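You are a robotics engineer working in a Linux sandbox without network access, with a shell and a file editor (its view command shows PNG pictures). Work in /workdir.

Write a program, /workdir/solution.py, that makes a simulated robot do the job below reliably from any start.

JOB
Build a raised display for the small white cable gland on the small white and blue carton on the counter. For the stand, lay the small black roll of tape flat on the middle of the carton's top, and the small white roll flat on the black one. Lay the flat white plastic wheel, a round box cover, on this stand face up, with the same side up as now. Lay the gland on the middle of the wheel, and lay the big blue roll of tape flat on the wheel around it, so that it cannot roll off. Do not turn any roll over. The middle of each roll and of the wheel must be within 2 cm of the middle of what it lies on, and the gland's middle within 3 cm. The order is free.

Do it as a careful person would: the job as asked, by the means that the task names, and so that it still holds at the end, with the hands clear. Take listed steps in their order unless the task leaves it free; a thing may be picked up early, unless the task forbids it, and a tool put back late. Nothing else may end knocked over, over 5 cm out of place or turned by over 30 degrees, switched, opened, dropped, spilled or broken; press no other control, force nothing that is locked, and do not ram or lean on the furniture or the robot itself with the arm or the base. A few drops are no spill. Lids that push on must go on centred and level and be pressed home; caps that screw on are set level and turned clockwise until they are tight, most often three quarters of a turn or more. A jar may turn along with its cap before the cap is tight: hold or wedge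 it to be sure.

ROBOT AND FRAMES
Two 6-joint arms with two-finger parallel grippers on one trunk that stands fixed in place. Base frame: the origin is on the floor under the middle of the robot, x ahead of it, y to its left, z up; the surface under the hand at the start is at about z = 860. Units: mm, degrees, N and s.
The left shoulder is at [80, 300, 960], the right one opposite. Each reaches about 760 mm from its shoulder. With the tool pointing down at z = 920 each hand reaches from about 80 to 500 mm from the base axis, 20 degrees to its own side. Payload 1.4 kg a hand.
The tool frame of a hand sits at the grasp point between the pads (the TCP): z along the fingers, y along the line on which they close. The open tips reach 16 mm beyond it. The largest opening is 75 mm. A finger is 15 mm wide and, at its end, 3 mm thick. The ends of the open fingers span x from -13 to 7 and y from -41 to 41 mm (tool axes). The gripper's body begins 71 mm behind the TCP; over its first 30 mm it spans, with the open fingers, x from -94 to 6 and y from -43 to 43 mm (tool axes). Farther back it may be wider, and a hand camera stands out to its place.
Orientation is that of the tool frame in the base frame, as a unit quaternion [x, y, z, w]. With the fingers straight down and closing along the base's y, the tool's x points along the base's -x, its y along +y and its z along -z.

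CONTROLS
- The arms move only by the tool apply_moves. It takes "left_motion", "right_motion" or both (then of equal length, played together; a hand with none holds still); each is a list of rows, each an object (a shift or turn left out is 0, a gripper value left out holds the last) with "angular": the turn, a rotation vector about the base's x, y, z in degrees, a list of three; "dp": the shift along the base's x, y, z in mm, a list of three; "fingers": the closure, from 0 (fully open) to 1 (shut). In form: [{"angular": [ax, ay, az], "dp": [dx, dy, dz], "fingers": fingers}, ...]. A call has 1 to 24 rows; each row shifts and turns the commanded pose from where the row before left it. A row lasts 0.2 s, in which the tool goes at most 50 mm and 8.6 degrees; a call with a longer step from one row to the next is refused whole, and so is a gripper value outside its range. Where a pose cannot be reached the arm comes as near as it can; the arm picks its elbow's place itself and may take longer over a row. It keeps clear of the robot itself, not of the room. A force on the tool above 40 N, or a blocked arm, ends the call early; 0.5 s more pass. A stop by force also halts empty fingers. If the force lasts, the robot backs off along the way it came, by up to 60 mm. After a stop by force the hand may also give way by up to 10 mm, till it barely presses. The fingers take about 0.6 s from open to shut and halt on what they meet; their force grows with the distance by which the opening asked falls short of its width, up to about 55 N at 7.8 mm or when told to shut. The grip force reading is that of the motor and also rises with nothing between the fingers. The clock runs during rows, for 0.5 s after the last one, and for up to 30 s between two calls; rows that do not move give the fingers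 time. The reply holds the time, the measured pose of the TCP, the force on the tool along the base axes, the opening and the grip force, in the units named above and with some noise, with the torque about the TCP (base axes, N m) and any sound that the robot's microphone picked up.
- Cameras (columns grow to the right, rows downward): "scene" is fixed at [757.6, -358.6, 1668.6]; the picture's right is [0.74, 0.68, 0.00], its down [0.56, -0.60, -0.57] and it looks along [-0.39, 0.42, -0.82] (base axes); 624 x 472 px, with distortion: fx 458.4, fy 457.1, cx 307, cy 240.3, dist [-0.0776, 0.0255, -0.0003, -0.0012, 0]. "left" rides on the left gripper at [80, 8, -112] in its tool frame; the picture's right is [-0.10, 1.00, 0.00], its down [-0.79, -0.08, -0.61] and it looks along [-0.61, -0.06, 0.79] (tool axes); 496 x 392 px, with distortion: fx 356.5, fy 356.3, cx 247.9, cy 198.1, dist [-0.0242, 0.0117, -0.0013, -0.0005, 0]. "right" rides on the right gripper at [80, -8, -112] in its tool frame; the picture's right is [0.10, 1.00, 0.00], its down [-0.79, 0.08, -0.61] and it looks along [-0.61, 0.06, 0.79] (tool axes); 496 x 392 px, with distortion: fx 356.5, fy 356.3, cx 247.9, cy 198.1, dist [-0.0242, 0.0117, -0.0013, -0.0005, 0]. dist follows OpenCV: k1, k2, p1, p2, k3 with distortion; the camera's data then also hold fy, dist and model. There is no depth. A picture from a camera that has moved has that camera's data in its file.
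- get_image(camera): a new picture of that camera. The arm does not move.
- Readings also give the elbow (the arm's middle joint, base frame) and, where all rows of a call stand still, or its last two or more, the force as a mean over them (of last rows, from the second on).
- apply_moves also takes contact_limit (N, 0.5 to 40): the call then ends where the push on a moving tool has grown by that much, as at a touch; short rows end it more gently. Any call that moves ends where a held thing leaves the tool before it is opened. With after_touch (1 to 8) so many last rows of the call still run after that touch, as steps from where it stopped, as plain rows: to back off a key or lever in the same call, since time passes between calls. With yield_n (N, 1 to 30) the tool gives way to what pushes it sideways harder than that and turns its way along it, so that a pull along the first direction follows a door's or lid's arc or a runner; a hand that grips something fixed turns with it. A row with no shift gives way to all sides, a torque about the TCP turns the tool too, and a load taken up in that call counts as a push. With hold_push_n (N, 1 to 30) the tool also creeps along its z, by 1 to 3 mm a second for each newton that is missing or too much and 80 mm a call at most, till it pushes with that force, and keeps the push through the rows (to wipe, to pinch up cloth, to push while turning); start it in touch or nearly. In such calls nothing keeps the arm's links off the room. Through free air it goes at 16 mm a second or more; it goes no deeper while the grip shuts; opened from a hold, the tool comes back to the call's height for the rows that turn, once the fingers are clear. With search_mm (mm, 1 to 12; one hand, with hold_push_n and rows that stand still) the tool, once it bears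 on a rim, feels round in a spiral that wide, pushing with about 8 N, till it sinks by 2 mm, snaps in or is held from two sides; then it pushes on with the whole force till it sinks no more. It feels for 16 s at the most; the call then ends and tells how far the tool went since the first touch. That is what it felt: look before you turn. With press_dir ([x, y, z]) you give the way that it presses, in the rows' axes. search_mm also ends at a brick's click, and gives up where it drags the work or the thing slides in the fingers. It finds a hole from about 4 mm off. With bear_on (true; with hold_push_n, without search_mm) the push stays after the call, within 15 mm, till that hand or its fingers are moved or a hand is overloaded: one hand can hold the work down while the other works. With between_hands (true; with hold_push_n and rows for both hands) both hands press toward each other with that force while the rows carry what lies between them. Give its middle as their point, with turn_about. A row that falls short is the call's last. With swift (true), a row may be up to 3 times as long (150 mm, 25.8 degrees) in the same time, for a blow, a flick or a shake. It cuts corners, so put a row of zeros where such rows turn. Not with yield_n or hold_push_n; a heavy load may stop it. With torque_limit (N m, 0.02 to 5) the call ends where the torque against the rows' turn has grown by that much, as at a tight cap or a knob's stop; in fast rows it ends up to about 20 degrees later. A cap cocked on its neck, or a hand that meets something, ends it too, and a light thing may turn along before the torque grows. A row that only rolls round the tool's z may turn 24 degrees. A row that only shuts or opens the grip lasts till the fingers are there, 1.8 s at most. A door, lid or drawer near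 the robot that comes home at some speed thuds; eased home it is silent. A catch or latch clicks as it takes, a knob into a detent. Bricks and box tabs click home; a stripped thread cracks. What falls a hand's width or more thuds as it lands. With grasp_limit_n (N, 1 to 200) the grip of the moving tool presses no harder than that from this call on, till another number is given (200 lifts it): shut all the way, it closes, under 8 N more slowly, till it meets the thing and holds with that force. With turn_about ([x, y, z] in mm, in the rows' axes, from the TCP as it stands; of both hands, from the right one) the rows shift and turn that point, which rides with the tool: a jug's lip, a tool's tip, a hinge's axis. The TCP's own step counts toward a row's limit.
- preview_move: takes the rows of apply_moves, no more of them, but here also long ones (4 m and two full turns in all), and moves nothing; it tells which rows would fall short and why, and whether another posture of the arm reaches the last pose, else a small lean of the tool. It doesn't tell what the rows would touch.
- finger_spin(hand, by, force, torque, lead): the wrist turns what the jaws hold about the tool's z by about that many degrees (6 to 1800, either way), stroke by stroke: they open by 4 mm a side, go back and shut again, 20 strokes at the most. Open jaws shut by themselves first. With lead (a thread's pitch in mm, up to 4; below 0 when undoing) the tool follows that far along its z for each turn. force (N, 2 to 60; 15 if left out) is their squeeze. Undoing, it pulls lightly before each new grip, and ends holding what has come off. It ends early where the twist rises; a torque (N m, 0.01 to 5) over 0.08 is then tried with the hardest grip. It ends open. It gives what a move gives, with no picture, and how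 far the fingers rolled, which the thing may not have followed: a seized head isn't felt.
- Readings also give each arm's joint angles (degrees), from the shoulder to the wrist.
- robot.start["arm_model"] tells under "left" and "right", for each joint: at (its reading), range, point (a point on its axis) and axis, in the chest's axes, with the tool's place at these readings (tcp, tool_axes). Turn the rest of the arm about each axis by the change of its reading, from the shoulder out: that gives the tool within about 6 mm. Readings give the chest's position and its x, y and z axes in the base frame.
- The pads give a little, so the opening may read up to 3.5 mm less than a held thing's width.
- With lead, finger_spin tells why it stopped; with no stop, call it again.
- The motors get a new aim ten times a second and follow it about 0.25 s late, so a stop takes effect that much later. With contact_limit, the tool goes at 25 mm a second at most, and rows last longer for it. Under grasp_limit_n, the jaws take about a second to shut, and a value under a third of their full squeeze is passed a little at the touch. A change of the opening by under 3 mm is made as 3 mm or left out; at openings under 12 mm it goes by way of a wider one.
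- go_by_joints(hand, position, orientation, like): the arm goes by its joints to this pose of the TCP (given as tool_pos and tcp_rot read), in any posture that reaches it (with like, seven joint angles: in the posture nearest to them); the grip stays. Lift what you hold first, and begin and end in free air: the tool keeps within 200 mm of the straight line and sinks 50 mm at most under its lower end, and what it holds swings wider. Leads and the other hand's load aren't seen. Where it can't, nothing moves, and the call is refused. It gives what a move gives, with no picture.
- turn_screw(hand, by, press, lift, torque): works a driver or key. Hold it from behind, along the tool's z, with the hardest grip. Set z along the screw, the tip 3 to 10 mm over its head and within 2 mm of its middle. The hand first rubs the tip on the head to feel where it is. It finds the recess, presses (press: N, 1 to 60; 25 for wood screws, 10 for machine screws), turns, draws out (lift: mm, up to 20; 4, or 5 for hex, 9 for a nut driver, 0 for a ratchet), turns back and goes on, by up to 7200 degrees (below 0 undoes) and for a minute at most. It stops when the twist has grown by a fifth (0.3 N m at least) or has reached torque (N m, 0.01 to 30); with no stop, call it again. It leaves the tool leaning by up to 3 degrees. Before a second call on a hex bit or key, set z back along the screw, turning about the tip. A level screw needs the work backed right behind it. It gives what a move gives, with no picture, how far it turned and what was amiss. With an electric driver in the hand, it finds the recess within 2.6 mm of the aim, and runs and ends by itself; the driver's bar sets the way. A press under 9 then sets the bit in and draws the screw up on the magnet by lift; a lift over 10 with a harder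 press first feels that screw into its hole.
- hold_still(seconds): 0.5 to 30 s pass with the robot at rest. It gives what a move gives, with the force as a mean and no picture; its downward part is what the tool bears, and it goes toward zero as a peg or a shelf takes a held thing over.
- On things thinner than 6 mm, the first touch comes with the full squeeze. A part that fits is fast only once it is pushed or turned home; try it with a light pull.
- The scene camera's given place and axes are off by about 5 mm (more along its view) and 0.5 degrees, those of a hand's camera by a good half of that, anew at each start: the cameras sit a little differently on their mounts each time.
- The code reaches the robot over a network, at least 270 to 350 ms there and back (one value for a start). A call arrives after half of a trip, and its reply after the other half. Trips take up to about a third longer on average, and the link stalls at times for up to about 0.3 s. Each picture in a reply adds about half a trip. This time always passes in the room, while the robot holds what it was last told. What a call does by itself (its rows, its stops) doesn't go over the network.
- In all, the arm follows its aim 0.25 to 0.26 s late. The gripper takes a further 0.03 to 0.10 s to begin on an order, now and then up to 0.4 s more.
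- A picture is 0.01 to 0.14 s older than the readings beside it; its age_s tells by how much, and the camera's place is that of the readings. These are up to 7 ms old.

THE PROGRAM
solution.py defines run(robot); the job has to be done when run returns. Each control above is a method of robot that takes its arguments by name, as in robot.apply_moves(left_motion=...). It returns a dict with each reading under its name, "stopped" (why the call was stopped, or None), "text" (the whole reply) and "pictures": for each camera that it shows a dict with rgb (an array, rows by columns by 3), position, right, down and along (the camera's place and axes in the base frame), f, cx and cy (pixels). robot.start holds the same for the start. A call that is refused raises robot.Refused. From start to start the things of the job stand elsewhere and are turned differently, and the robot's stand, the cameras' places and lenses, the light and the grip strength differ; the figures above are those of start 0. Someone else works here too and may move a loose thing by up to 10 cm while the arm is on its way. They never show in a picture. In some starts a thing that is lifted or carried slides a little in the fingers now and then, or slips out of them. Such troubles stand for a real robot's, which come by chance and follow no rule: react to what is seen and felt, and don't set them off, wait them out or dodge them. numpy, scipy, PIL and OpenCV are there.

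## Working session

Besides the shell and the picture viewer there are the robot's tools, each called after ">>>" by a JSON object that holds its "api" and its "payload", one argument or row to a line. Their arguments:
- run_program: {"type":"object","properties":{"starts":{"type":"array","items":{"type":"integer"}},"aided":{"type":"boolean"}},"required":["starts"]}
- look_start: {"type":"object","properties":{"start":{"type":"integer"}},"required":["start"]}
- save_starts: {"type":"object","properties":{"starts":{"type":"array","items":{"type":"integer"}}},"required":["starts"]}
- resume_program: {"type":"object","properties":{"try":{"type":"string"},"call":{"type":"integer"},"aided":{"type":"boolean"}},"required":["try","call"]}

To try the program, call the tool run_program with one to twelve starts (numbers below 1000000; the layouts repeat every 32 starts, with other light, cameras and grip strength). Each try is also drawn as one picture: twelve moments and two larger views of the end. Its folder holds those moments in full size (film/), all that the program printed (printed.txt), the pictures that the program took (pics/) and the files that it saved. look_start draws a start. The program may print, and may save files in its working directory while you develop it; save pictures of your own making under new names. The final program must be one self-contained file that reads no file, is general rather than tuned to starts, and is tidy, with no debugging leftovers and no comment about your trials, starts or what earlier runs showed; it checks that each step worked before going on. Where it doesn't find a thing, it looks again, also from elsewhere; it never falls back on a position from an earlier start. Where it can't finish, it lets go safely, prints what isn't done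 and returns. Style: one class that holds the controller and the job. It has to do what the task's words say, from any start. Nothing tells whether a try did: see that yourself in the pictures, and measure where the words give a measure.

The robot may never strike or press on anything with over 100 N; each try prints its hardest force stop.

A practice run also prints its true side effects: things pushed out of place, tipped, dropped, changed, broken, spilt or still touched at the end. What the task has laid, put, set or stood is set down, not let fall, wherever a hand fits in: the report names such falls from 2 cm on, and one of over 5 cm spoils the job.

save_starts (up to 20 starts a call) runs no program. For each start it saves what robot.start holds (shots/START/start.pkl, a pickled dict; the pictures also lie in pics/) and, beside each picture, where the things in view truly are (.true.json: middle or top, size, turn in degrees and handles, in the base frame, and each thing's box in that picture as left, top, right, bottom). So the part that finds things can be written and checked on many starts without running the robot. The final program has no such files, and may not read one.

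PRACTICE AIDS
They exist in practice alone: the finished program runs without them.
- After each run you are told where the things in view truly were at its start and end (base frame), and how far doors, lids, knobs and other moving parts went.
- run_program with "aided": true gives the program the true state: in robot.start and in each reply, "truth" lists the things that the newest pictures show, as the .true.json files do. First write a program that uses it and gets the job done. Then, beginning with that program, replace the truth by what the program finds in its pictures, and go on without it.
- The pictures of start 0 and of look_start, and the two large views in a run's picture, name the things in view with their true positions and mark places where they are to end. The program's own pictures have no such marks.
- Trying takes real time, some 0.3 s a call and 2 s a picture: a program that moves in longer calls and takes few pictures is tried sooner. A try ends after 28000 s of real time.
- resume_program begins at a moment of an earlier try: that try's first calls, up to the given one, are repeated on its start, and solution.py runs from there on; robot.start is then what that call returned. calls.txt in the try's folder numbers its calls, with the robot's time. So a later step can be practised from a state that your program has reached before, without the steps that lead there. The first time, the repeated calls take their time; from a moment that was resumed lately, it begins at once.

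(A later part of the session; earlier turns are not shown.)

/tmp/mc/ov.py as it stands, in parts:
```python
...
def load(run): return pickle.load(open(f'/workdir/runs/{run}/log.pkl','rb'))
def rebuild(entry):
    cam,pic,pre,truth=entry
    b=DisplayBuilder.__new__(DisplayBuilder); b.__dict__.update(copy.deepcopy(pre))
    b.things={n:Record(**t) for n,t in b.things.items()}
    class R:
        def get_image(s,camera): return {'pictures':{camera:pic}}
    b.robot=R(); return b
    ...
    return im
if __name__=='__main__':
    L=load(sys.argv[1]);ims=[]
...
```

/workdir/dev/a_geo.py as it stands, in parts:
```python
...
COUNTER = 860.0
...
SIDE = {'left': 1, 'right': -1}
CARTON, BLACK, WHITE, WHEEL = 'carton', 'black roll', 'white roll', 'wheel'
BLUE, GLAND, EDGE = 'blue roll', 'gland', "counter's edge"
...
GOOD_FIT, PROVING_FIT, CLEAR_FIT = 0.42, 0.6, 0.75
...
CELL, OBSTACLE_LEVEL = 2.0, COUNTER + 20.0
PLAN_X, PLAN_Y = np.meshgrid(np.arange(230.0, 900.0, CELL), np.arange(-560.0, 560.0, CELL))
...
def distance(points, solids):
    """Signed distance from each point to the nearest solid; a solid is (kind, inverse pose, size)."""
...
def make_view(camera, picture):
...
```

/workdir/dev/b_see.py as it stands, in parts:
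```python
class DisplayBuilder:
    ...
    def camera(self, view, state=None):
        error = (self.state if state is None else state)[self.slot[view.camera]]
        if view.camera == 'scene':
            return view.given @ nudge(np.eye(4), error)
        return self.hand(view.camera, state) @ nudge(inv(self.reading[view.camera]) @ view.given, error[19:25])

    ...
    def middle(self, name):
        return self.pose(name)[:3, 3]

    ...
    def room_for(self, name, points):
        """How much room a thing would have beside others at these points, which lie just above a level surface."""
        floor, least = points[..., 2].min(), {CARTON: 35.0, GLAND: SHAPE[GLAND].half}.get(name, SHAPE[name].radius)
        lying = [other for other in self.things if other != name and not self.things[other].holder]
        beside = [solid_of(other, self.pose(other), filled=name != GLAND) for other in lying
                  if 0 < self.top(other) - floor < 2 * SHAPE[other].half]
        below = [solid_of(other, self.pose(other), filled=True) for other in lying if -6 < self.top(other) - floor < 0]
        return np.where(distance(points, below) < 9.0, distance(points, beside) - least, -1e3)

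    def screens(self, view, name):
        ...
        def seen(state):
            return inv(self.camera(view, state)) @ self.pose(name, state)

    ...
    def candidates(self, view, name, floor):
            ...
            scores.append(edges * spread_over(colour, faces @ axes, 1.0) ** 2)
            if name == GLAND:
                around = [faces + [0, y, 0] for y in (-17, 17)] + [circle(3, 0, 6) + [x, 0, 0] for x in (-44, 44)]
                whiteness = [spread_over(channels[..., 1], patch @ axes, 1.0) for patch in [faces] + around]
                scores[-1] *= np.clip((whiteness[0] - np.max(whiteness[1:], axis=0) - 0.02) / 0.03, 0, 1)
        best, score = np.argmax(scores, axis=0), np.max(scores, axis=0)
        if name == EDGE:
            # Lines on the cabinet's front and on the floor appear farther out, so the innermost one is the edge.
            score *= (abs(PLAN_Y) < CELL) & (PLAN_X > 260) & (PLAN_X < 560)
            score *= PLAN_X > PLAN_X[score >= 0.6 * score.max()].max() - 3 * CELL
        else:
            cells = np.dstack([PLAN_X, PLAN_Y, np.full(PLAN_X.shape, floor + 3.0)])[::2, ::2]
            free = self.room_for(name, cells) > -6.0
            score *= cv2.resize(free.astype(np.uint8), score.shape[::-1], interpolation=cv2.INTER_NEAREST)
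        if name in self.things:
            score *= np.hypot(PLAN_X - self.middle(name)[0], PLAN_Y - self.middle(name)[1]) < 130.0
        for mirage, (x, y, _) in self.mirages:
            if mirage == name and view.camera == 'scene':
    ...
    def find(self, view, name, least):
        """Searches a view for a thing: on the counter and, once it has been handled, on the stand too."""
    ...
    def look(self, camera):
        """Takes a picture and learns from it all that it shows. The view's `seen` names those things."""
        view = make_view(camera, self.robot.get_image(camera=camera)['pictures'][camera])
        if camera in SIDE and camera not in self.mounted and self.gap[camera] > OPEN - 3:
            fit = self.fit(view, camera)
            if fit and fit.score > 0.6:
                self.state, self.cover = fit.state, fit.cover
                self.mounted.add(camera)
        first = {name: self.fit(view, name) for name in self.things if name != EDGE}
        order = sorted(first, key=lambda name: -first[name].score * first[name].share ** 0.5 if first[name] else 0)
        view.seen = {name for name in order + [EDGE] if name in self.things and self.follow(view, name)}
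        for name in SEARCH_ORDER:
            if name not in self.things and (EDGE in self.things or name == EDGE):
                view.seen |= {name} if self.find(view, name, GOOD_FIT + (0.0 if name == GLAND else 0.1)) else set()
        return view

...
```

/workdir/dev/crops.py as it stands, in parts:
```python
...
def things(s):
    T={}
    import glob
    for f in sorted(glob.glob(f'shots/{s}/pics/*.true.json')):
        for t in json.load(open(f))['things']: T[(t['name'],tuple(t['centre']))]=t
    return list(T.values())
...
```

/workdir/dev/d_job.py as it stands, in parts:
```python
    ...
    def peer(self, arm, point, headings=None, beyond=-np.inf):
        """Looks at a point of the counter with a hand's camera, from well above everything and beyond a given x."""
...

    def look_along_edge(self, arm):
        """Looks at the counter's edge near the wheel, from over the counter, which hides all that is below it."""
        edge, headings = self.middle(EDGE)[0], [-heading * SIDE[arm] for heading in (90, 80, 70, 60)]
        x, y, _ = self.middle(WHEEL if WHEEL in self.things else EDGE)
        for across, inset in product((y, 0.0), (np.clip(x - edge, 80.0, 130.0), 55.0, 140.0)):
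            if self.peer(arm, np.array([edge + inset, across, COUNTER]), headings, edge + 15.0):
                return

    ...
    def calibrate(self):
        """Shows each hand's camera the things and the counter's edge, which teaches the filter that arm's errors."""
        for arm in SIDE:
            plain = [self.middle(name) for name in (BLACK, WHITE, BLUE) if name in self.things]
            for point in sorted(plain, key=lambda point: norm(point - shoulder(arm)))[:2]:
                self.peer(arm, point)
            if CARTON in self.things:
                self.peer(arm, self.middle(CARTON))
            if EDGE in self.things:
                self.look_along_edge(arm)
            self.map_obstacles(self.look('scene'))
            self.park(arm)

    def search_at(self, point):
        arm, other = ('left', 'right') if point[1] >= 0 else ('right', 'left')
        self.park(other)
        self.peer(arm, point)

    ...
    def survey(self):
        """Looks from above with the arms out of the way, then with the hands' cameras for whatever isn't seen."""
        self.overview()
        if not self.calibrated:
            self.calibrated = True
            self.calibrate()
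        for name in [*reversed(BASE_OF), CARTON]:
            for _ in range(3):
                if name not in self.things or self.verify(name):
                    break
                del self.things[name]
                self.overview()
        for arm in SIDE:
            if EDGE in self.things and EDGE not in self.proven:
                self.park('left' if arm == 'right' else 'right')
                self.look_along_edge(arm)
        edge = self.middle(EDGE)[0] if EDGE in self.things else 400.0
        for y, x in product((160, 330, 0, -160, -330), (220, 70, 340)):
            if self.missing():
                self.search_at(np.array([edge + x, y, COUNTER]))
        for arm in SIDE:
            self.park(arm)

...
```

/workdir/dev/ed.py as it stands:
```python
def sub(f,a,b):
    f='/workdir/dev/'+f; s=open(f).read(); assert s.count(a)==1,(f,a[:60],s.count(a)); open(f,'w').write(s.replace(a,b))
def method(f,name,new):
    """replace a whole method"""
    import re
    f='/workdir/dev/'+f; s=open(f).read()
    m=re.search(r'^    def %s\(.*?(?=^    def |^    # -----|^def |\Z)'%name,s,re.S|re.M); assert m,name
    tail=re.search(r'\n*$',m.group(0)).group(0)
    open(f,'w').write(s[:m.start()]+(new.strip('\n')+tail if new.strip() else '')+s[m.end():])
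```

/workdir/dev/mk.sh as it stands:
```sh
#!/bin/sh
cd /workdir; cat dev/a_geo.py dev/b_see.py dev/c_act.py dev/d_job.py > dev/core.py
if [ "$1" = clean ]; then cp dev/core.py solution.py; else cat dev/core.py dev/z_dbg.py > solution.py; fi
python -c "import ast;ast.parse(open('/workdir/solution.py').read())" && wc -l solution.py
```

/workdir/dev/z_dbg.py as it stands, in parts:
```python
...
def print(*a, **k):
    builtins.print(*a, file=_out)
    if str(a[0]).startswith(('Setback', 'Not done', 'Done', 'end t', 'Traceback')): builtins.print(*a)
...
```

>>> {"api": "run_program", "payload": {
  "starts": [302,371,328,355,336,308]
}}

```text
start 302: the program ran to its end; ended at 410 s after 176 calls; force stops 0; side effects: none; picture: runs/040_start302/film.png
truly, at the start (base frame, mm): insulating tape middle [426.0, 86.0, 869.0], turned 27.0 degrees; network plug box middle [651.0, 47.0, 890.0], turned 54.0 degrees; insulating tape middle [443.0, 246.0, 869.0], turned -43.0 degrees; white junction box cover middle [470.0, -120.0, 863.0], turned -90.0 degrees; cable gland middle [618.0, 200.0, 870.0], turned -91.0 degrees; masking tape middle [701.0, -279.0, 872.0], turned -138.0 degrees; gland nut middle [588.0, 201.0, 868.0], turned -91.0 degrees; remote control middle [605.0, -406.0, 871.0], turned -92.0 degrees; remote all views button middle [630.0, -407.0, 882.0], slid to -0.0 (shut 0.0, open 2.0); left cupboard left door middle [422.0, 342.0, 448.0], turned to 0.0 degrees (shut 0.0, open 95.0)
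truly, at the end (base frame, mm): insulating tape middle [426.0, 86.0, 869.0], turned 27.0 degrees; network plug box middle [651.0, 47.0, 890.0], turned 54.0 degrees; insulating tape middle [443.0, 246.0, 869.0], turned -43.0 degrees; white junction box cover middle [470.0, -120.0, 863.0], turned -90.0 degrees; cable gland middle [618.0, 200.0, 870.0], turned -91.0 degrees; masking tape middle [701.0, -279.0, 872.0], turned -138.0 degrees; remote control middle [605.0, -406.0, 871.0], turned -92.0 degrees; remote all views button middle [630.0, -407.0, 882.0], slid to -0.0 (shut 0.0, open 2.0)
truly, parts that move: remote all views button slides from 0 (shut) to 2 (open) mm: -0 at the start, -0 to -0 on the way, -0 at the end; left cupboard left door turns from 0 (shut) to 95 (open) degrees: 0 at the start, 0 to 0 on the way, 0 at the end; large turret camera eyeball turns from 0 (shut) to 70 (open) degrees: 62 at the start, 62 to 62 on the way, 62 at the end; remote view button slides from 0 (shut) to 2 (open) mm: -0 at the start, -0 to -0 on the way, -0 at the end; remote power button slides from 0 (shut) to 2 (open) mm: -0 at the start, -0 to -0 on the way, -0 at the end; remote rewind button slides from 0 (shut) to 1 (open) mm: -0 at the start, -0 to -0 on the way, -0 at the end; remote minus button slides from 0 (shut) to 1 (open) mm: -0 at the start, -0 to -0 on the way, -0 at the end; remote seven button slides from 0 (shut) to 1 (open) mm: -0 at the start, -0 to -0 on the way, -0 at the end
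Setback: the counter's edge wasn't found.
Setback: the counter's edge wasn't found.
Setback: the counter's edge wasn't found.
Setback: the counter's edge wasn't found.
Not done: the black roll is not in its place on the carton.
Not done: the white roll is not in its place on the black roll.
Not done: the wheel is not in its place on the white roll.
Not done: the blue roll is not in its place on the wheel.
Not done: the gland is not in its place on the wheel.
end t410 calls 176 cpu 75

start 371: the program ran to its end; ended at 701 s after 366 calls; force stops 0; side effects: none; picture: runs/040_start371/film.png
truly, at the start (base frame, mm): insulating tape middle [563.0, 18.0, 869.0], turned -67.0 degrees; network plug box middle [686.0, -88.0, 890.0], turned 4.0 degrees; insulating tape middle [541.0, 212.0, 869.0], turned 22.0 degrees; white junction box cover middle [470.0, -170.0, 863.0], turned -90.0 degrees; cable gland middle [618.0, 150.0, 870.0], turned -91.0 degrees; masking tape middle [692.0, -202.0, 872.0], turned -89.0 degrees; gland nut middle [588.0, 151.0, 868.0], turned -91.0 degrees; remote control middle [605.0, -456.0, 871.0], turned -92.0 degrees; remote power button middle [660.0, -447.0, 882.0], slid to -0.0 (shut 0.0, open 2.0); left cupboard left door middle [422.0, 292.0, 448.0], turned to 0.0 degrees (shut 0.0, open 95.0)
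truly, at the end (base frame, mm): insulating tape middle [688.0, -87.0, 929.0], turned -80.0 degrees; network plug box middle [686.0, -88.0, 890.0], turned 4.0 degrees; insulating tape middle [694.0, -87.0, 948.0], turned -26.0 degrees; white junction box cover middle [688.0, -91.0, 961.0], turned -77.0 degrees; cable gland middle [702.0, -84.0, 974.0], turned -71.0 degrees; masking tape middle [689.0, -87.0, 977.0], turned -98.0 degrees; remote forward button middle [549.0, -467.0, 882.0], slid to -0.0 (shut 0.0, open 1.0); remote play button middle [549.0, -454.0, 882.0], slid to -0.0 (shut 0.0, open 1.0); remote rewind button middle [549.0, -441.0, 882.0], slid to -0.0 (shut 0.0, open 1.0); remote plus button middle [562.0, -467.0, 882.0], slid to -0.0 (shut 0.0, open 1.0); remote zero button middle [562.0, -454.0, 882.0], slid to -0.0 (shut 0.0, open 1.0); remote minus button middle [562.0, -442.0, 882.0], slid to -0.0 (shut 0.0, open 1.0); remote nine button middle [575.0, -468.0, 882.0], slid to -0.0 (shut 0.0, open 1.0); remote eight button middle [575.0, -455.0, 882.0], slid to -0.0 (shut 0.0, open 1.0); remote seven button middle [575.0, -442.0, 882.0], slid to -0.0 (shut 0.0, open 1.0); remote six button middle [588.0, -468.0, 882.0], slid to -0.0 (shut 0.0, open 1.0)
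truly, parts that move: remote power button slides from 0 (shut) to 2 (open) mm: -0 at the start, -0 to -0 on the way, -0 at the end; left cupboard left door turns from 0 (shut) to 95 (open) degrees: 0 at the start, 0 to 0 on the way, 0 at the end; remote all views button slides from 0 (shut) to 2 (open) mm: -0 at the start, -0 to -0 on the way, -0 at the end; remote view button slides from 0 (shut) to 2 (open) mm: -0 at the start, -0 to -0 on the way, -0 at the end; left cupboard right door turns from 0 (shut) to 95 (open) degrees: 0 at the start, 0 to 0 on the way, 0 at the end; remote forward button slides from 0 (shut) to 1 (open) mm: -0 at the start, -0 to -0 on the way, -0 at the end; remote play button slides from 0 (shut) to 1 (open) mm: -0 at the start, -0 to -0 on the way, -0 at the end; remote rewind button slides from 0 (shut) to 1 (open) mm: -0 at the start, -0 to -0 on the way, -0 at the end
Done. Off the middle: black roll 1 mm, white roll 6 mm, wheel 7 mm, blue roll 3 mm, gland 8 mm.
end t700 calls 366 cpu 76

start 328: the program ran to its end; ended at 521 s after 277 calls; force stops 0; side effects: none; picture: runs/040_start328/film.png
truly, at the start (base frame, mm): insulating tape middle [453.0, -33.0, 869.0], turned -171.0 degrees; network plug box middle [642.0, -59.0, 890.0], turned -139.0 degrees; insulating tape middle [449.0, 78.0, 869.0], turned -77.0 degrees; white junction box cover middle [420.0, -270.0, 863.0], turned -90.0 degrees; cable gland middle [568.0, 50.0, 870.0], turned -91.0 degrees; masking tape middle [582.0, -277.0, 872.0], turned 5.0 degrees; gland nut middle [538.0, 51.0, 868.0], turned -91.0 degrees; remote control middle [555.0, -556.0, 871.0], turned -92.0 degrees; remote all views button middle [580.0,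 -557.0, 882.0], slid to -0.0 (shut 0.0, open 2.0); left cupboard right door middle [372.0, -264.0, 448.0], turned to 0.0 degrees (shut 0.0, open 95.0)
truly, at the end (base frame, mm): insulating tape middle [644.0, -59.0, 929.0], turned 179.0 degrees; network plug box middle [642.0, -59.0, 890.0], turned -139.0 degrees; insulating tape middle [647.0, -58.0, 948.0], turned -100.0 degrees; white junction box cover middle [641.0, -59.0, 961.0], turned -91.0 degrees; cable gland middle [650.0, -55.0, 974.0], turned -67.0 degrees; masking tape middle [644.0, -57.0, 977.0], turned 31.0 degrees; remote rewind button middle [499.0, -541.0, 882.0], slid to -0.0 (shut 0.0, open 1.0); remote play button middle [499.0, -554.0, 882.0], slid to -0.0 (shut 0.0, open 1.0); remote forward button middle [499.0, -567.0, 882.0], slid to -0.0 (shut 0.0, open 1.0); remote minus button middle [512.0, -542.0, 882.0], slid to -0.0 (shut 0.0, open 1.0); remote zero button middle [512.0, -554.0, 882.0], slid to -0.0 (shut 0.0, open 1.0); remote plus button middle [512.0, -567.0, 882.0], slid to -0.0 (shut 0.0, open 1.0); remote seven button middle [525.0, -542.0, 882.0], slid to -0.0 (shut 0.0, open 1.0); remote eight button middle [525.0, -555.0, 882.0], slid to -0.0 (shut 0.0, open 1.0); remote nine button middle [525.0, -568.0, 882.0], slid to -0.0 (shut 0.0, open 1.0); remote four button middle [538.0, -542.0, 882.0], slid to -0.0 (shut 0.0, open 1.0)
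truly, parts that move: remote all views button slides from 0 (shut) to 2 (open) mm: -0 at the start, -0 to -0 on the way, -0 at the end; left cupboard right door turns from 0 (shut) to 95 (open) degrees: 0 at the start, 0 to 0 on the way, 0 at the end; remote power button slides from 0 (shut) to 2 (open) mm: -0 at the start, -0 to -0 on the way, -0 at the end; remote view button slides from 0 (shut) to 2 (open) mm: -0 at the start, -0 to -0 on the way, -0 at the end; remote rewind button slides from 0 (shut) to 1 (open) mm: -0 at the start, -0 to -0 on the way, -0 at the end; remote minus button slides from 0 (shut) to 1 (open) mm: -0 at the start, -0 to -0 on the way, -0 at the end; remote seven button slides from 0 (shut) to 1 (open) mm: -0 at the start, -0 to -0 on the way, -0 at the end; remote four button slides from 0 (shut) to 1 (open) mm: -0 at the start, -0 to -0 on the way, -0 at the end
Done. Off the middle: black roll 3 mm, white roll 2 mm, wheel 5 mm, blue roll 3 mm, gland 2 mm.
end t520 calls 277 cpu 40

start 355: the program ran to its end; ended at 475 s after 258 calls; force stops 0; side effects: none; picture: runs/040_start355/film.png
truly, at the start (base frame, mm): insulating tape middle [529.0, 107.0, 869.0], turned 126.0 degrees; network plug box middle [626.0, -6.0, 890.0], turned -167.0 degrees; insulating tape middle [441.0, 287.0, 869.0], turned 130.0 degrees; white junction box cover middle [420.0, -70.0, 863.0], turned -90.0 degrees; cable gland middle [568.0, 250.0, 870.0], turned -91.0 degrees; masking tape middle [665.0, -239.0, 872.0], turned 171.0 degrees; remote rewind button middle [499.0, -341.0, 882.0], slid to -0.0 (shut 0.0, open 1.0); gland nut middle [538.0, 251.0, 868.0], turned -91.0 degrees; remote control middle [555.0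, -356.0, 871.0], turned -92.0 degrees; remote all views button middle [580.0, -357.0, 882.0], slid to -0.0 (shut 0.0, open 2.0); remote power button middle [610.0, -347.0, 882.0], slid to -0.0 (shut 0.0, open 2.0); remote view button middle [610.0, -369.0, 882.0], slid to -0.0 (shut 0.0, open 2.0); left cupboard left door middle [372.0, 392.0, 448.0], turned to 0.0 degrees (shut 0.0, open 95.0); small recorder middle [825.0, 158.0, 883.0], turned -88.0 degrees
truly, at the end (base frame, mm): network plug box middle [626.0, -6.0, 890.0], turned -167.0 degrees; white junction box cover middle [630.0, -5.0, 961.0], turned -62.0 degrees; cable gland middle [639.0, -7.0, 975.0], turned -118.0 degrees; masking tape middle [633.0, -3.0, 977.0], turned -157.0 degrees; remote control middle [555.0, -356.0, 871.0], turned -92.0 degrees; remote all views button middle [580.0, -357.0, 882.0], slid to -0.0 (shut 0.0, open 2.0); remote view button middle [610.0, -369.0, 882.0], slid to -0.0 (shut 0.0, open 2.0); remote power button middle [610.0, -347.0, 882.0], slid to -0.0 (shut 0.0, open 2.0); large recorder middle [592.0, -770.0, 903.0], turned -90.0 degrees
truly, parts that move: remote rewind button slides from 0 (shut) to 1 (open) mm: -0 at the start, -0 to -0 on the way, -0 at the end; remote all views button slides from 0 (shut) to 2 (open) mm: -0 at the start, -0 to -0 on the way, -0 at the end; remote power button slides from 0 (shut) to 2 (open) mm: -0 at the start, -0 to -0 on the way, -0 at the end; remote view button slides from 0 (shut) to 2 (open) mm: -0 at the start, -0 to -0 on the way, -0 at the end; left cupboard left door turns from 0 (shut) to 95 (open) degrees: 0 at the start, 0 to 0 on the way, 0 at the end; remote five button slides from 0 (shut) to 1 (open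) mm: -0 at the start, -0 to -0 on the way, -0 at the end; remote four button slides from 0 (shut) to 1 (open) mm: -0 at the start, -0 to -0 on the way, -0 at the end; remote two button slides from 0 (shut) to 1 (open) mm: -0 at the start, -0 to -0 on the way, -0 at the end
Done. Off the middle: black roll 3 mm, white roll 3 mm, wheel 4 mm, blue roll 5 mm, gland 4 mm.
end t474 calls 258 cpu 37

start 336: the program ran to its end; ended at 561 s after 278 calls; force stops 0; side effects: none; picture: runs/040_start336/film.png
truly, at the start (base frame, mm): insulating tape middle [373.0, 42.0, 869.0], turned 126.0 degrees; network plug box middle [564.0, 14.0, 890.0], turned 6.0 degrees; insulating tape middle [403.0, 153.0, 869.0], turned -44.0 degrees; white junction box cover middle [420.0, -120.0, 863.0], turned -90.0 degrees; cable gland middle [568.0, 200.0, 870.0], turned -91.0 degrees; masking tape middle [664.0, -215.0, 872.0], turned -33.0 degrees; gland nut middle [538.0, 201.0, 868.0], turned -91.0 degrees; remote control middle [555.0, -406.0, 871.0], turned -92.0 degrees; remote all views button middle [580.0, -407.0, 882.0], slid to -0.0 (shut 0.0, open 2.0); left cupboard left door middle [372.0, 343.0, 448.0], turned to 0.0 degrees (shut 0.0, open 95.0)
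truly, at the end (base frame, mm): insulating tape middle [568.0, 13.0, 929.0], turned 136.0 degrees; network plug box middle [564.0, 14.0, 890.0], turned 6.0 degrees; insulating tape middle [568.0, 13.0, 948.0], turned -50.0 degrees; white junction box cover middle [569.0, 15.0, 961.0], turned -59.0 degrees; cable gland middle [581.0, 11.0, 974.0], turned -121.0 degrees; masking tape middle [571.0, 17.0, 977.0], turned -19.0 degrees; remote forward button middle [499.0, -417.0, 882.0], slid to -0.0 (shut 0.0, open 1.0); remote plus button middle [512.0, -417.0, 882.0], slid to -0.0 (shut 0.0, open 1.0); remote nine button middle [525.0, -418.0, 882.0], slid to -0.0 (shut 0.0, open 1.0); remote six button middle [538.0, -418.0, 882.0], slid to -0.0 (shut 0.0, open 1.0); remote three button middle [551.0, -419.0, 882.0], slid to -0.0 (shut 0.0, open 1.0); remote control middle [555.0, -406.0, 871.0], turned -92.0 degrees; remote all views button middle [580.0, -407.0, 882.0], slid to -0.0 (shut 0.0, open 2.0); remote view button middle [610.0, -419.0, 882.0], slid to -0.0 (shut 0.0, open 2.0); remote power button middle [610.0, -397.0, 882.0], slid to -0.0 (shut 0.0, open 2.0); first camera lead middle [-160.0, -564.0, 948.0]
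truly, parts that move: remote all views button slides from 0 (shut) to 2 (open) mm: -0 at the start, -0 to -0 on the way, -0 at the end; left cupboard left door turns from 0 (shut) to 95 (open) degrees: 0 at the start, 0 to 0 on the way, 0 at the end; remote view button slides from 0 (shut) to 2 (open) mm: -0 at the start, -0 to -0 on the way, -0 at the end; remote power button slides from 0 (shut) to 2 (open) mm: -0 at the start, -0 to -0 on the way, -0 at the end; remote rewind button slides from 0 (shut) to 1 (open) mm: -0 at the start, -0 to -0 on the way, -0 at the end; remote minus button slides from 0 (shut) to 1 (open) mm: -0 at the start, -0 to -0 on the way, -0 at the end; remote seven button slides from 0 (shut) to 1 (open) mm: -0 at the start, -0 to -0 on the way, -0 at the end; remote four button slides from 0 (shut) to 1 (open) mm: -0 at the start, -0 to -0 on the way, -0 at the end
Done. Off the middle: black roll 4 mm, white roll 2 mm, wheel 3 mm, blue roll 3 mm, gland 5 mm.
end t561 calls 278 cpu 72

start 308: the program ran to its end; ended at 484 s after 263 calls; force stops 0; side effects: none; picture: runs/040_start308/film.png
truly, at the start (base frame, mm): insulating tape middle [429.0, 6.0, 869.0], turned -162.0 degrees; network plug box middle [622.0, -32.0, 890.0], turned 23.0 degrees; insulating tape middle [432.0, 198.0, 869.0], turned 69.0 degrees; white junction box cover middle [420.0, -170.0, 863.0], turned -90.0 degrees; cable gland middle [568.0, 150.0, 870.0], turned -91.0 degrees; masking tape middle [668.0, -338.0, 872.0], turned -87.0 degrees; gland nut middle [538.0, 151.0, 868.0], turned -91.0 degrees; remote control middle [555.0, -456.0, 871.0], turned -92.0 degrees; remote all views button middle [580.0, -457.0,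 882.0], slid to -0.0 (shut 0.0, open 2.0); left cupboard left door middle [371.0, 293.0, 448.0], turned to 0.0 degrees (shut 0.0, open 95.0)
truly, at the end (base frame, mm): insulating tape middle [626.0, -31.0, 929.0], turned -176.0 degrees; network plug box middle [622.0, -32.0, 890.0], turned 23.0 degrees; white junction box cover middle [625.0, -32.0, 961.0], turned -63.0 degrees; cable gland middle [636.0, -38.0, 974.0], turned -120.0 degrees; masking tape middle [625.0, -31.0, 977.0], turned -31.0 degrees; remote forward button middle [499.0, -467.0, 882.0], slid to -0.0 (shut 0.0, open 1.0); remote play button middle [499.0, -454.0, 882.0], slid to -0.0 (shut 0.0, open 1.0); remote rewind button middle [499.0, -441.0, 882.0], slid to -0.0 (shut 0.0, open 1.0); remote plus button middle [512.0, -467.0, 882.0], slid to -0.0 (shut 0.0, open 1.0); remote zero button middle [512.0, -454.0, 882.0], slid to -0.0 (shut 0.0, open 1.0); remote minus button middle [512.0, -442.0, 882.0], slid to -0.0 (shut 0.0, open 1.0); remote nine button middle [525.0, -468.0, 882.0], slid to -0.0 (shut 0.0, open 1.0); remote eight button middle [525.0, -455.0, 882.0], slid to -0.0 (shut 0.0, open 1.0); remote seven button middle [525.0, -442.0, 882.0], slid to -0.0 (shut 0.0, open 1.0); remote six button middle [538.0, -468.0, 882.0], slid to -0.0 (shut 0.0, open 1.0); remote five button middle [538.0, -455.0, 882.0], slid to -0.0 (shut 0.0, open 1.0)
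truly, parts that move: remote all views button slides from 0 (shut) to 2 (open) mm: -0 at the start, -0 to -0 on the way, -0 at the end; left cupboard left door turns from 0 (shut) to 95 (open) degrees: 0 at the start, 0 to 0 on the way, 0 at the end; remote power button slides from 0 (shut) to 2 (open) mm: -0 at the start, -0 to -0 on the way, -0 at the end; remote view button slides from 0 (shut) to 2 (open) mm: -0 at the start, -0 to -0 on the way, -0 at the end; left cupboard right door turns from 0 (shut) to 95 (open) degrees: 0 at the start, 0 to 0 on the way, 0 at the end; remote forward button slides from 0 (shut) to 1 (open) mm: -0 at the start, -0 to -0 on the way, -0 at the end; remote play button slides from 0 (shut) to 1 (open) mm: -0 at the start, -0 to -0 on the way, -0 at the end; remote rewind button slides from 0 (shut) to 1 (open) mm: -0 at the start, -0 to -0 on the way, -0 at the end
Done. Off the middle: black roll 3 mm, white roll 2 mm, wheel 2 mm, blue roll 1 mm, gland 8 mm.
end t483 calls 263 cpu 44
```

```bash
cd /workdir; head -14 runs/040_start302/detail.txt | cut -c1-160; python dev/ov.py 040_start302 0 1 2 3; python - <<'E'
import cv2
im=cv2.imread('/workdir/viz/ov.png'); cv2.imwrite('/workdir/viz/ov.png',cv2.resize(im,None,fx=.7,fy=.7,interpolation=cv2.INTER_AREA))
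E
```

```text
  #0 c5 s 1.3s
   obst []
  #1 c6 s 1.1s
   obst []
  #2 c7 s 1.1s
   obst []
  #3 c9 l 1.0s
  #4 c11 l 0.9s
  #5 c13 l 0.9s
  #6 c15 l 1.0s
  #7 c17 l 1.0s
  #8 c19 l 0.8s
  #9 c21 l 0.9s
  #10 c23 l 1.0s
```

View /workdir/viz/ov.png

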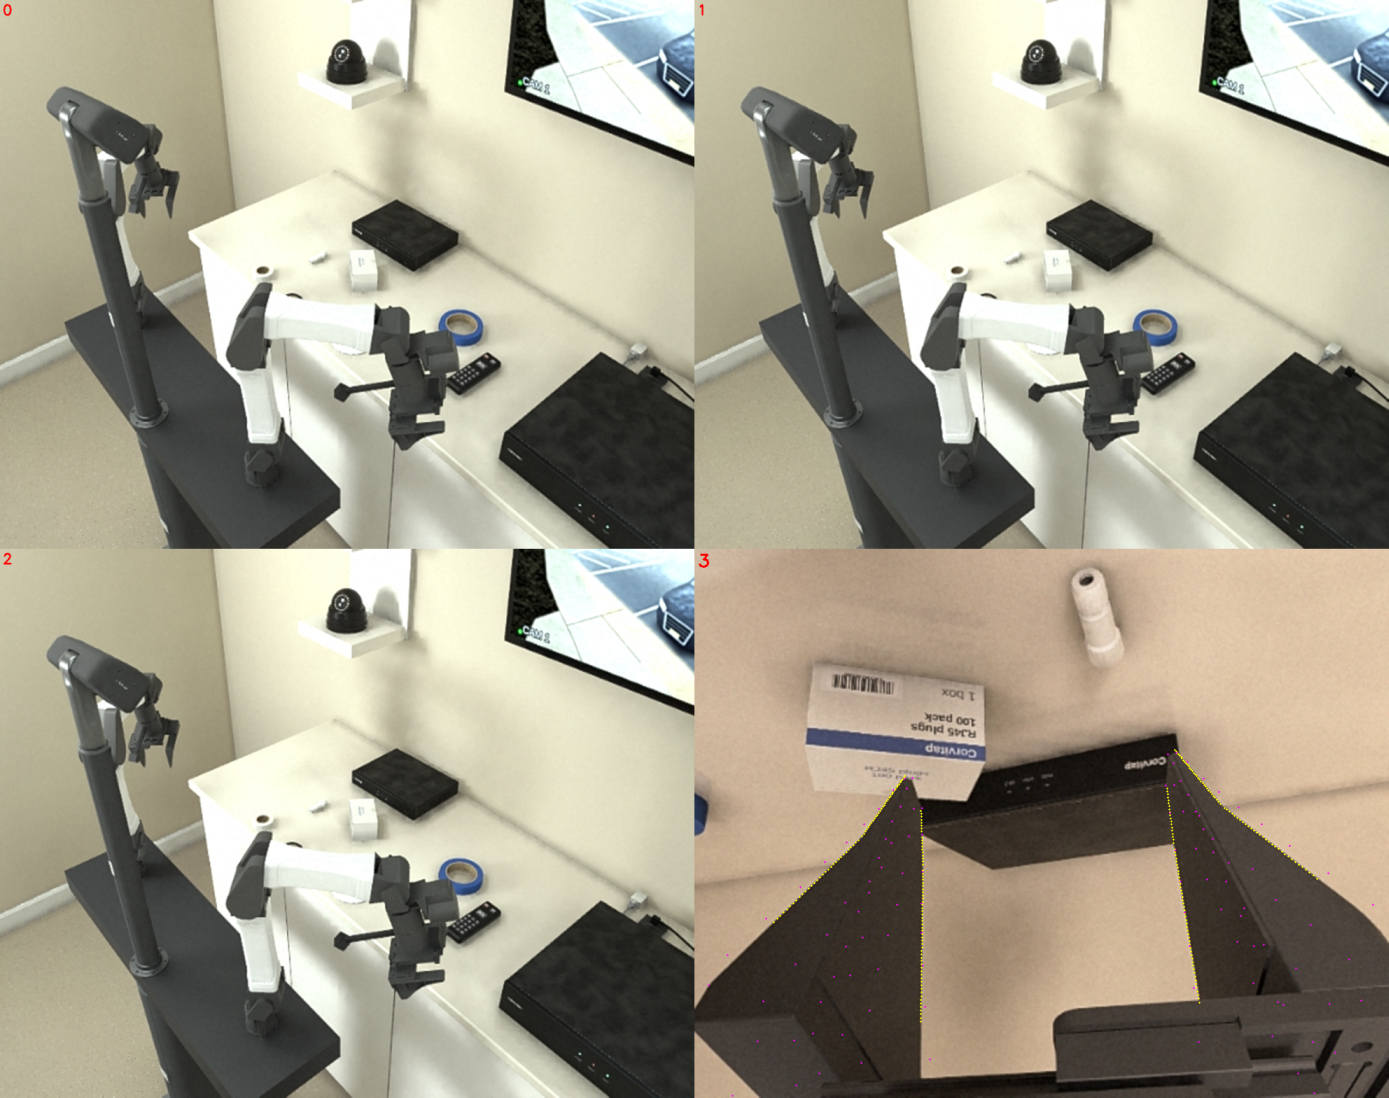

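```bash
cd /workdir/dev; python - <<'E'
from ed import *
sub('b_see.py',"        return np.where(distance(points, below) < 9.0, distance(points, beside) - least, -1e3)\n",
"""        borne = (distance(points, below) < 9.0) | (EDGE not in self.things)
        return np.where(borne, distance(points, beside) - least, -1e3)
""")
sub('b_see.py',"""            if name not in self.things and (EDGE in self.things or name == EDGE):
                view.seen |= {name} if self.find(view, name, GOOD_FIT + (0.0 if name == GLAND else 0.1)) else set()
""","""            if name not in self.things and self.find(view, name, GOOD_FIT + (0.0 if name == GLAND else 0.1)):
                view.seen.add(name)
""")
method('d_job.py','look_along_edge','''    def search_line(self):
        """The x beyond which things are searched: the counter's edge or, till that is found, a hand's easy reach."""
        return self.middle(EDGE)[0] if EDGE in self.things else 420.0

    def look_along_edge(self, arm):
        """Looks at the counter's edge near the wheel, from over the counter, which hides all that is below it."""
        edge, headings = self.search_line(), [-heading * SIDE[arm] for heading in (90, 80, 70, 60)]
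        x, y, _ = self.middle(WHEEL) if {WHEEL, EDGE} <= self.things.keys() else np.zeros(3)
        for across, inset in product((y, 0.0), (np.clip(x - edge, 80.0, 130.0), 55.0, 140.0)):
            if self.peer(arm, np.array([edge + inset, across, COUNTER]), headings, edge + 15.0):
                return
''')
sub('d_job.py',"""            if EDGE in self.things:
                self.look_along_edge(arm)
""","""            self.look_along_edge(arm)
""")
sub('d_job.py',"            if EDGE in self.things and EDGE not in self.proven:\n","            if EDGE not in self.proven:\n")
sub('d_job.py',"        edge = self.middle(EDGE)[0] if EDGE in self.things else 400.0\n","")
sub('d_job.py',"self.search_at(np.array([edge + x, y, COUNTER]))","self.search_at(np.array([self.search_line() + x, y, COUNTER]))")
E
cd ..; dev/mk.sh; cat > dev/edges4.py <<'E'
import sys,glob,os; sys.path.insert(0,'/workdir/dev')
from ov import *
from multiprocessing import Pool
def one(r):
    name=r.split('/')[-2]; L=load(name); out=[]
    if EDGE not in L[-1][2]['things']: return name+' -'
    for i,e in enumerate(L[:14]):
        if e[0]=='scene' or EDGE not in e[2]['things']: continue
        b=rebuild(e); v=make_view(e[0],e[1]); x=b.middle(EDGE)[0]; c=b.camera(v)[0,3]-x
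        del b.things[EDGE]; ok=b.find(v,EDGE,GOOD_FIT+.1)
        if c>0 or ok: out.append('%d%s(%+.0f):%s'%(i,e[0][0],c,'%+.0f'%(b.middle(EDGE)[0]-x) if ok else 'NONE'))
    return name[4:]+' '+' '.join(out)
if __name__=='__main__':
    with Pool(4) as p: print('\n'.join(p.map(one,sorted(glob.glob('/workdir/runs/0[34]*_start*/log.pkl')))))
E
timeout 550 python dev/edges4.py
```

```text
1561 solution.py
start123 2l(+43):NONE 3l(+86):NONE 4l(+30):NONE 6r(+79):NONE 7r(+119):NONE 8r(+63):+80 9r(+122):NONE 11r(+212):NONE 13r(+213):NONE
start123 3l(+5):NONE 4l(+37):NONE 6r(+0):NONE 7r(+40):NONE 8r(+55):+8 9r(+41):NONE 11r(+132):NONE 13r(+131):NONE
start136 3l(+41):NONE 4l(+36):NONE 6r(+46):NONE 7r(+74):NONE 8r(+53):NONE 11r(+171):NONE 13r(+172):NONE
start140 4l(+37):NONE 6r(+22):NONE 8r(+26):+6 11l(+101):NONE 13l(+102):NONE
start149 4l(+23):+3 8r(+21):+1 12l(+40):NONE
start187 3l(+3):NONE 4l(+35):NONE 7r(+39):NONE 8r(+56):+1 9r(-156):+1 11l(+39):NONE 12r(+43):NONE
start187 3l(+4):NONE 4l(+33):NONE 8r(+39):NONE 9r(+55):+2 11r(-156):+2 13l(+39):NONE
start219 4l(+34):NONE 7r(+2):NONE 8r(+41):NONE 9r(+54):-0 11r(-157):+4 13l(+35):NONE
040_start302 -
start308 3l(+69):NONE 4l(+90):NONE 7r(+84):NONE 8r(+65):NONE 9r(+56):+5 13r(+158):NONE
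start328 3l(+38):NONE 4l(+30):NONE 7r(+48):NONE 8r(+76):NONE 9r(+55):+4 13r(+172):NONE
start336 2l(-123):-4 3l(+50):+188 4l(+54):NONE 8r(+20):NONE 9r(+59):-0 11l(+26):NONE
start355 2l(+11):NONE 3l(+69):NONE 4l(+55):NONE 6r(+83):NONE 7r(+18):NONE 8r(+80):NONE 9r(+92):+5 11r(+82):NONE 12r(+94):NONE
start371 2l(+14):NONE 3l(+45):NONE 4l(+48):NONE 7r(+63):NONE 8r(+72):NONE 9r(+55):+4 11r(+60):NONE 13r(+166):NONE
```

```bash
cd /workdir/dev; python - <<'E'
from ed import *
sub('b_see.py',"""            score *= (abs(PLAN_Y) < CELL) & (PLAN_X > 260) & (PLAN_X < 560)
""","""            farthest = self.camera(view)[0, 3] if view.camera in SIDE else 560.0
            score *= (abs(PLAN_Y) < CELL) & (PLAN_X > 260) & (PLAN_X < farthest)
""")
E
cd ..; dev/mk.sh; timeout 550 python dev/edges4.py | sed 's/ [0-9]*[lr]([-+0-9]*):NONE//g'
```

```text
1562 solution.py
start123 8r(+63):+65
start123 8r(+55):+8
start136 8r(+53):+2
start140 8r(+26):+6
start149 4l(+23):+3 8r(+21):+1
start187 8r(+56):+1
start187 9r(+55):+2
start219 9r(+54):-0
040_start302 -
start308 9r(+56):+5
start328 9r(+55):+4
start336 9r(+59):-0
start355 9r(+92):+5
start371 9r(+55):+4
```

>>> {"api": "run_program", "payload": {
  "starts": [302,350,378,329]
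}}

```text
start 302: the program ran to its end; ended at 737 s after 338 calls; force stops 0; side effects: none; picture: runs/041_start302/film.png
truly, at the start (base frame, mm): insulating tape middle [426.0, 86.0, 869.0], turned 27.0 degrees; network plug box middle [651.0, 47.0, 890.0], turned 54.0 degrees; insulating tape middle [443.0, 246.0, 869.0], turned -43.0 degrees; white junction box cover middle [470.0, -120.0, 863.0], turned -90.0 degrees; cable gland middle [618.0, 200.0, 870.0], turned -91.0 degrees; masking tape middle [701.0, -279.0, 872.0], turned -138.0 degrees; gland nut middle [588.0, 201.0, 868.0], turned -91.0 degrees; remote control middle [605.0, -406.0, 871.0], turned -92.0 degrees; remote all views button middle [630.0, -407.0, 882.0], slid to -0.0 (shut 0.0, open 2.0); left cupboard left door middle [422.0, 342.0, 448.0], turned to 0.0 degrees (shut 0.0, open 95.0)
truly, at the end (base frame, mm): insulating tape middle [653.0, 48.0, 929.0], turned 34.0 degrees; network plug box middle [651.0, 47.0, 890.0], turned 54.0 degrees; insulating tape middle [652.0, 45.0, 948.0], turned -58.0 degrees; white junction box cover middle [652.0, 48.0, 961.0], turned -52.0 degrees; cable gland middle [663.0, 42.0, 974.0], turned -113.0 degrees; masking tape middle [653.0, 46.0, 977.0], turned -71.0 degrees; remote control middle [605.0, -406.0, 871.0], turned -92.0 degrees; remote all views button middle [630.0, -407.0, 882.0], slid to -0.0 (shut 0.0, open 2.0)
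truly, parts that move: remote all views button slides from 0 (shut) to 2 (open) mm: -0 at the start, -0 to -0 on the way, -0 at the end; left cupboard left door turns from 0 (shut) to 95 (open) degrees: 0 at the start, 0 to 0 on the way, 0 at the end; first dome camera eyeball turns from 0 (shut) to 75 (open) degrees: 40 at the start, 40 to 40 on the way, 40 at the end; remote power button slides from 0 (shut) to 2 (open) mm: -0 at the start, -0 to -0 on the way, -0 at the end; remote view button slides from 0 (shut) to 2 (open) mm: -0 at the start, -0 to -0 on the way, -0 at the end; left cupboard right door turns from 0 (shut) to 95 (open) degrees: 0 at the start, 0 to 0 on the way, 0 at the end
Done. Off the middle: black roll 2 mm, white roll 2 mm, wheel 2 mm, blue roll 2 mm, gland 3 mm.
end t737 calls 338 cpu 92

start 350: the program ran to its end; ended at 531 s after 263 calls; force stops 0; side effects: none; picture: runs/041_start350/film.png
truly, at the start (base frame, mm): insulating tape middle [421.0, -13.0, 869.0], turned 33.0 degrees; network plug box middle [681.0, -35.0, 890.0], turned 134.0 degrees; insulating tape middle [477.0, 248.0, 869.0], turned 114.0 degrees; white junction box cover middle [470.0, -170.0, 863.0], turned -90.0 degrees; cable gland middle [618.0, 150.0, 870.0], turned -91.0 degrees; masking tape middle [645.0, -231.0, 872.0], turned -106.0 degrees; gland nut middle [588.0, 151.0, 868.0], turned -91.0 degrees; remote control middle [605.0, -456.0, 871.0], turned -92.0 degrees; remote all views button middle [630.0, -457.0, 882.0], slid to -0.0 (shut 0.0, open 2.0); remote power button middle [660.0, -447.0, 882.0], slid to -0.0 (shut 0.0, open 2.0); left cupboard left door middle [422.0, 292.0, 448.0], turned to 0.0 degrees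 (shut 0.0, open 95.0)
truly, at the end (base frame, mm): insulating tape middle [684.0, -35.0, 929.0], turned 17.0 degrees; network plug box middle [681.0, -35.0, 890.0], turned 134.0 degrees; white junction box cover middle [678.0, -39.0, 961.0], turned -70.0 degrees; cable gland middle [694.0, -43.0, 974.0], turned -119.0 degrees; masking tape middle [682.0, -36.0, 977.0], turned -105.0 degrees; remote forward button middle [549.0, -467.0, 882.0], slid to -0.0 (shut 0.0, open 1.0); remote play button middle [549.0, -454.0, 882.0], slid to -0.0 (shut 0.0, open 1.0); remote rewind button middle [549.0, -441.0, 882.0], slid to -0.0 (shut 0.0, open 1.0); remote plus button middle [562.0, -467.0, 882.0], slid to -0.0 (shut 0.0, open 1.0); remote zero button middle [562.0, -454.0, 882.0], slid to -0.0 (shut 0.0, open 1.0); remote minus button middle [562.0, -442.0, 882.0], slid to -0.0 (shut 0.0, open 1.0); remote nine button middle [575.0, -468.0, 882.0], slid to -0.0 (shut 0.0, open 1.0); remote eight button middle [575.0, -455.0, 882.0], slid to -0.0 (shut 0.0, open 1.0); remote seven button middle [575.0, -442.0, 882.0], slid to -0.0 (shut 0.0, open 1.0); remote six button middle [588.0, -468.0, 882.0], slid to -0.0 (shut 0.0, open 1.0); remote five button middle [588.0, -455.0, 882.0], slid to -0.0 (shut 0.0, open 1.0)
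truly, parts that move: remote all views button slides from 0 (shut) to 2 (open) mm: -0 at the start, -0 to -0 on the way, -0 at the end; remote power button slides from 0 (shut) to 2 (open) mm: -0 at the start, -0 to -0 on the way, -0 at the end; left cupboard left door turns from 0 (shut) to 95 (open) degrees: 0 at the start, 0 to 0 on the way, 0 at the end; first dome camera eyeball turns from 0 (shut) to 75 (open) degrees: 40 at the start, 40 to 40 on the way, 40 at the end; first dome camera lens barrel turns from -175 (shut) to 175 (open) degrees: -0 at the start, -0 to -0 on the way, -0 at the end; remote view button slides from 0 (shut) to 2 (open) mm: -0 at the start, -0 to -0 on the way, -0 at the end; large turret camera eyeball turns from 0 (shut) to 70 (open) degrees: 62 at the start, 62 to 62 on the way, 62 at the end; left cupboard right door turns from 0 (shut) to 95 (open) degrees: 0 at the start, 0 to 0 on the way, 0 at the end
Done. Off the middle: black roll 3 mm, white roll 2 mm, wheel 6 mm, blue roll 4 mm, gland 9 mm.
end t530 calls 263 cpu 69

start 378: the program ran to its end; ended at 598 s after 311 calls; force stops 0; side effects: none; picture: runs/041_start378/film.png
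truly, at the start (base frame, mm): insulating tape middle [525.0, 59.0, 869.0], turned 165.0 degrees; network plug box middle [719.0, 44.0, 890.0], turned 96.0 degrees; insulating tape middle [623.0, 142.0, 869.0], turned 88.0 degrees; white junction box cover middle [520.0, -120.0, 863.0], turned -90.0 degrees; cable gland middle [668.0, 200.0, 870.0], turned -91.0 degrees; masking tape middle [687.0, -190.0, 872.0], turned -19.0 degrees; gland nut middle [638.0, 201.0, 868.0], turned -91.0 degrees; remote control middle [655.0, -406.0, 871.0], turned -92.0 degrees; remote all views button middle [680.0, -407.0, 882.0], slid to -0.0 (shut 0.0, open 2.0); remote power button middle [710.0, -397.0, 882.0], slid to -0.0 (shut 0.0, open 2.0); remote view button middle [710.0, -419.0, 882.0], slid to -0.0 (shut 0.0, open 2.0); left cupboard left door middle [472.0, 342.0, 448.0], turned to 0.0 degrees (shut 0.0, open 95.0)
truly, at the end (base frame, mm): insulating tape middle [722.0, 44.0, 929.0], turned 174.0 degrees; network plug box middle [719.0, 44.0, 890.0], turned 96.0 degrees; white junction box cover middle [722.0, 42.0, 961.0], turned -63.0 degrees; cable gland middle [738.0, 35.0, 975.0], turned -112.0 degrees; masking tape middle [725.0, 41.0, 977.0], turned -11.0 degrees; first dome camera eyeball middle [-18.0, -702.0, 994.0], turned to 40.0 degrees (shut 0.0, open 75.0); first dome camera hood middle [-18.0, -702.0, 994.0], turned -90.0 degrees; first dome camera middle [-18.0, -702.0, 953.0], turned -90.0 degrees; second camera power socket middle [26.0, -834.0, 950.0], turned -160.0 degrees; remote control middle [655.0, -406.0, 871.0], turned -92.0 degrees; second camera network tail middle [18.0, -870.0, 951.0]
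truly, parts that move: remote all views button slides from 0 (shut) to 2 (open) mm: -0 at the start, -0 to -0 on the way, -0 at the end; remote power button slides from 0 (shut) to 2 (open) mm: -0 at the start, -0 to -0 on the way, -0 at the end; remote view button slides from 0 (shut) to 2 (open) mm: -0 at the start, -0 to -0 on the way, -0 at the end; left cupboard left door turns from 0 (shut) to 95 (open) degrees: 0 at the start, 0 to 0 on the way, 0 at the end; first dome camera eyeball turns from 0 (shut) to 75 (open) degrees: 40 at the start, 40 to 40 on the way, 40 at the end; remote play button slides from 0 (shut) to 1 (open) mm: -0 at the start, -0 to -0 on the way, -0 at the end; remote rewind button slides from 0 (shut) to 1 (open) mm: -0 at the start, -0 to -0 on the way, -0 at the end; remote plus button slides from 0 (shut) to 1 (open) mm: -0 at the start, -0 to -0 on the way, -0 at the end
Done. Off the middle: black roll 4 mm, white roll 5 mm, wheel 6 mm, blue roll 4 mm, gland 12 mm.
end t597 calls 311 cpu 62

start 329: the program ran to its end; ended at 496 s after 266 calls; force stops 0; side effects: none; picture: runs/041_start329/film.png
truly, at the start (base frame, mm): insulating tape middle [436.0, 62.0, 869.0], turned -13.0 degrees; network plug box middle [577.0, 35.0, 890.0], turned -133.0 degrees; insulating tape middle [512.0, 231.0, 869.0], turned 171.0 degrees; white junction box cover middle [470.0, -120.0, 863.0], turned -90.0 degrees; cable gland middle [618.0, 200.0, 870.0], turned -91.0 degrees; masking tape middle [733.0, -221.0, 872.0], turned -22.0 degrees; remote rewind button middle [549.0, -391.0, 882.0], slid to -0.0 (shut 0.0, open 1.0); remote play button middle [549.0, -404.0, 882.0], slid to -0.0 (shut 0.0, open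 1.0); remote minus button middle [562.0, -392.0, 882.0], slid to -0.0 (shut 0.0, open 1.0); remote forward button middle [549.0, -417.0, 882.0], slid to -0.0 (shut 0.0, open 1.0); remote zero button middle [562.0, -404.0, 882.0], slid to -0.0 (shut 0.0, open 1.0); remote seven button middle [575.0, -392.0, 882.0], slid to -0.0 (shut 0.0, open 1.0); remote plus button middle [562.0, -417.0, 882.0], slid to -0.0 (shut 0.0, open 1.0); remote eight button middle [575.0, -405.0, 882.0], slid to -0.0 (shut 0.0, open 1.0); remote four button middle [588.0, -392.0, 882.0], slid to -0.0 (shut 0.0, open 1.0); remote nine button middle [575.0, -418.0, 882.0], slid to -0.0 (shut 0.0, open 1.0)
truly, at the end (base frame, mm): network plug box middle [577.0, 35.0, 890.0], turned -133.0 degrees; white junction box cover middle [582.0, 36.0, 961.0], turned -58.0 degrees; cable gland middle [593.0, 35.0, 974.0], turned -116.0 degrees; masking tape middle [583.0, 40.0, 977.0], turned 18.0 degrees; remote forward button middle [549.0, -417.0, 882.0], slid to -0.0 (shut 0.0, open 1.0); remote play button middle [549.0, -404.0, 882.0], slid to -0.0 (shut 0.0, open 1.0); remote rewind button middle [549.0, -391.0, 882.0], slid to -0.0 (shut 0.0, open 1.0); remote plus button middle [562.0, -417.0, 882.0], slid to -0.0 (shut 0.0, open 1.0); remote zero button middle [562.0, -404.0, 882.0], slid to -0.0 (shut 0.0, open 1.0); remote minus button middle [562.0, -392.0, 882.0], slid to -0.0 (shut 0.0, open 1.0); remote nine button middle [575.0, -418.0, 882.0], slid to -0.0 (shut 0.0, open 1.0); remote eight button middle [575.0, -405.0, 882.0], slid to -0.0 (shut 0.0, open 1.0); remote seven button middle [575.0, -392.0, 882.0], slid to -0.0 (shut 0.0, open 1.0); remote six button middle [588.0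, -418.0, 882.0], slid to -0.0 (shut 0.0, open 1.0); remote five button middle [588.0, -405.0, 882.0], slid to -0.0 (shut 0.0, open 1.0); remote four button middle [588.0, -392.0, 882.0], slid to -0.0 (shut 0.0, open 1.0)
truly, parts that move: remote rewind button slides from 0 (shut) to 1 (open) mm: -0 at the start, -0 to -0 on the way, -0 at the end; remote play button slides from 0 (shut) to 1 (open) mm: -0 at the start, -0 to -0 on the way, -0 at the end; remote minus button slides from 0 (shut) to 1 (open) mm: -0 at the start, -0 to -0 on the way, -0 at the end; remote forward button slides from 0 (shut) to 1 (open) mm: -0 at the start, -0 to -0 on the way, -0 at the end; remote zero button slides from 0 (shut) to 1 (open) mm: -0 at the start, -0 to -0 on the way, -0 at the end; remote seven button slides from 0 (shut) to 1 (open) mm: -0 at the start, -0 to -0 on the way, -0 at the end; remote plus button slides from 0 (shut) to 1 (open) mm: -0 at the start, -0 to -0 on the way, -0 at the end; remote eight button slides from 0 (shut) to 1 (open) mm: -0 at the start, -0 to -0 on the way, -0 at the end
Setback: the black roll wasn't where it had been seen.
Done. Off the middle: black roll 4 mm, white roll 4 mm, wheel 6 mm, blue roll 2 mm, gland 3 mm.
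end t495 calls 266 cpu 34
```

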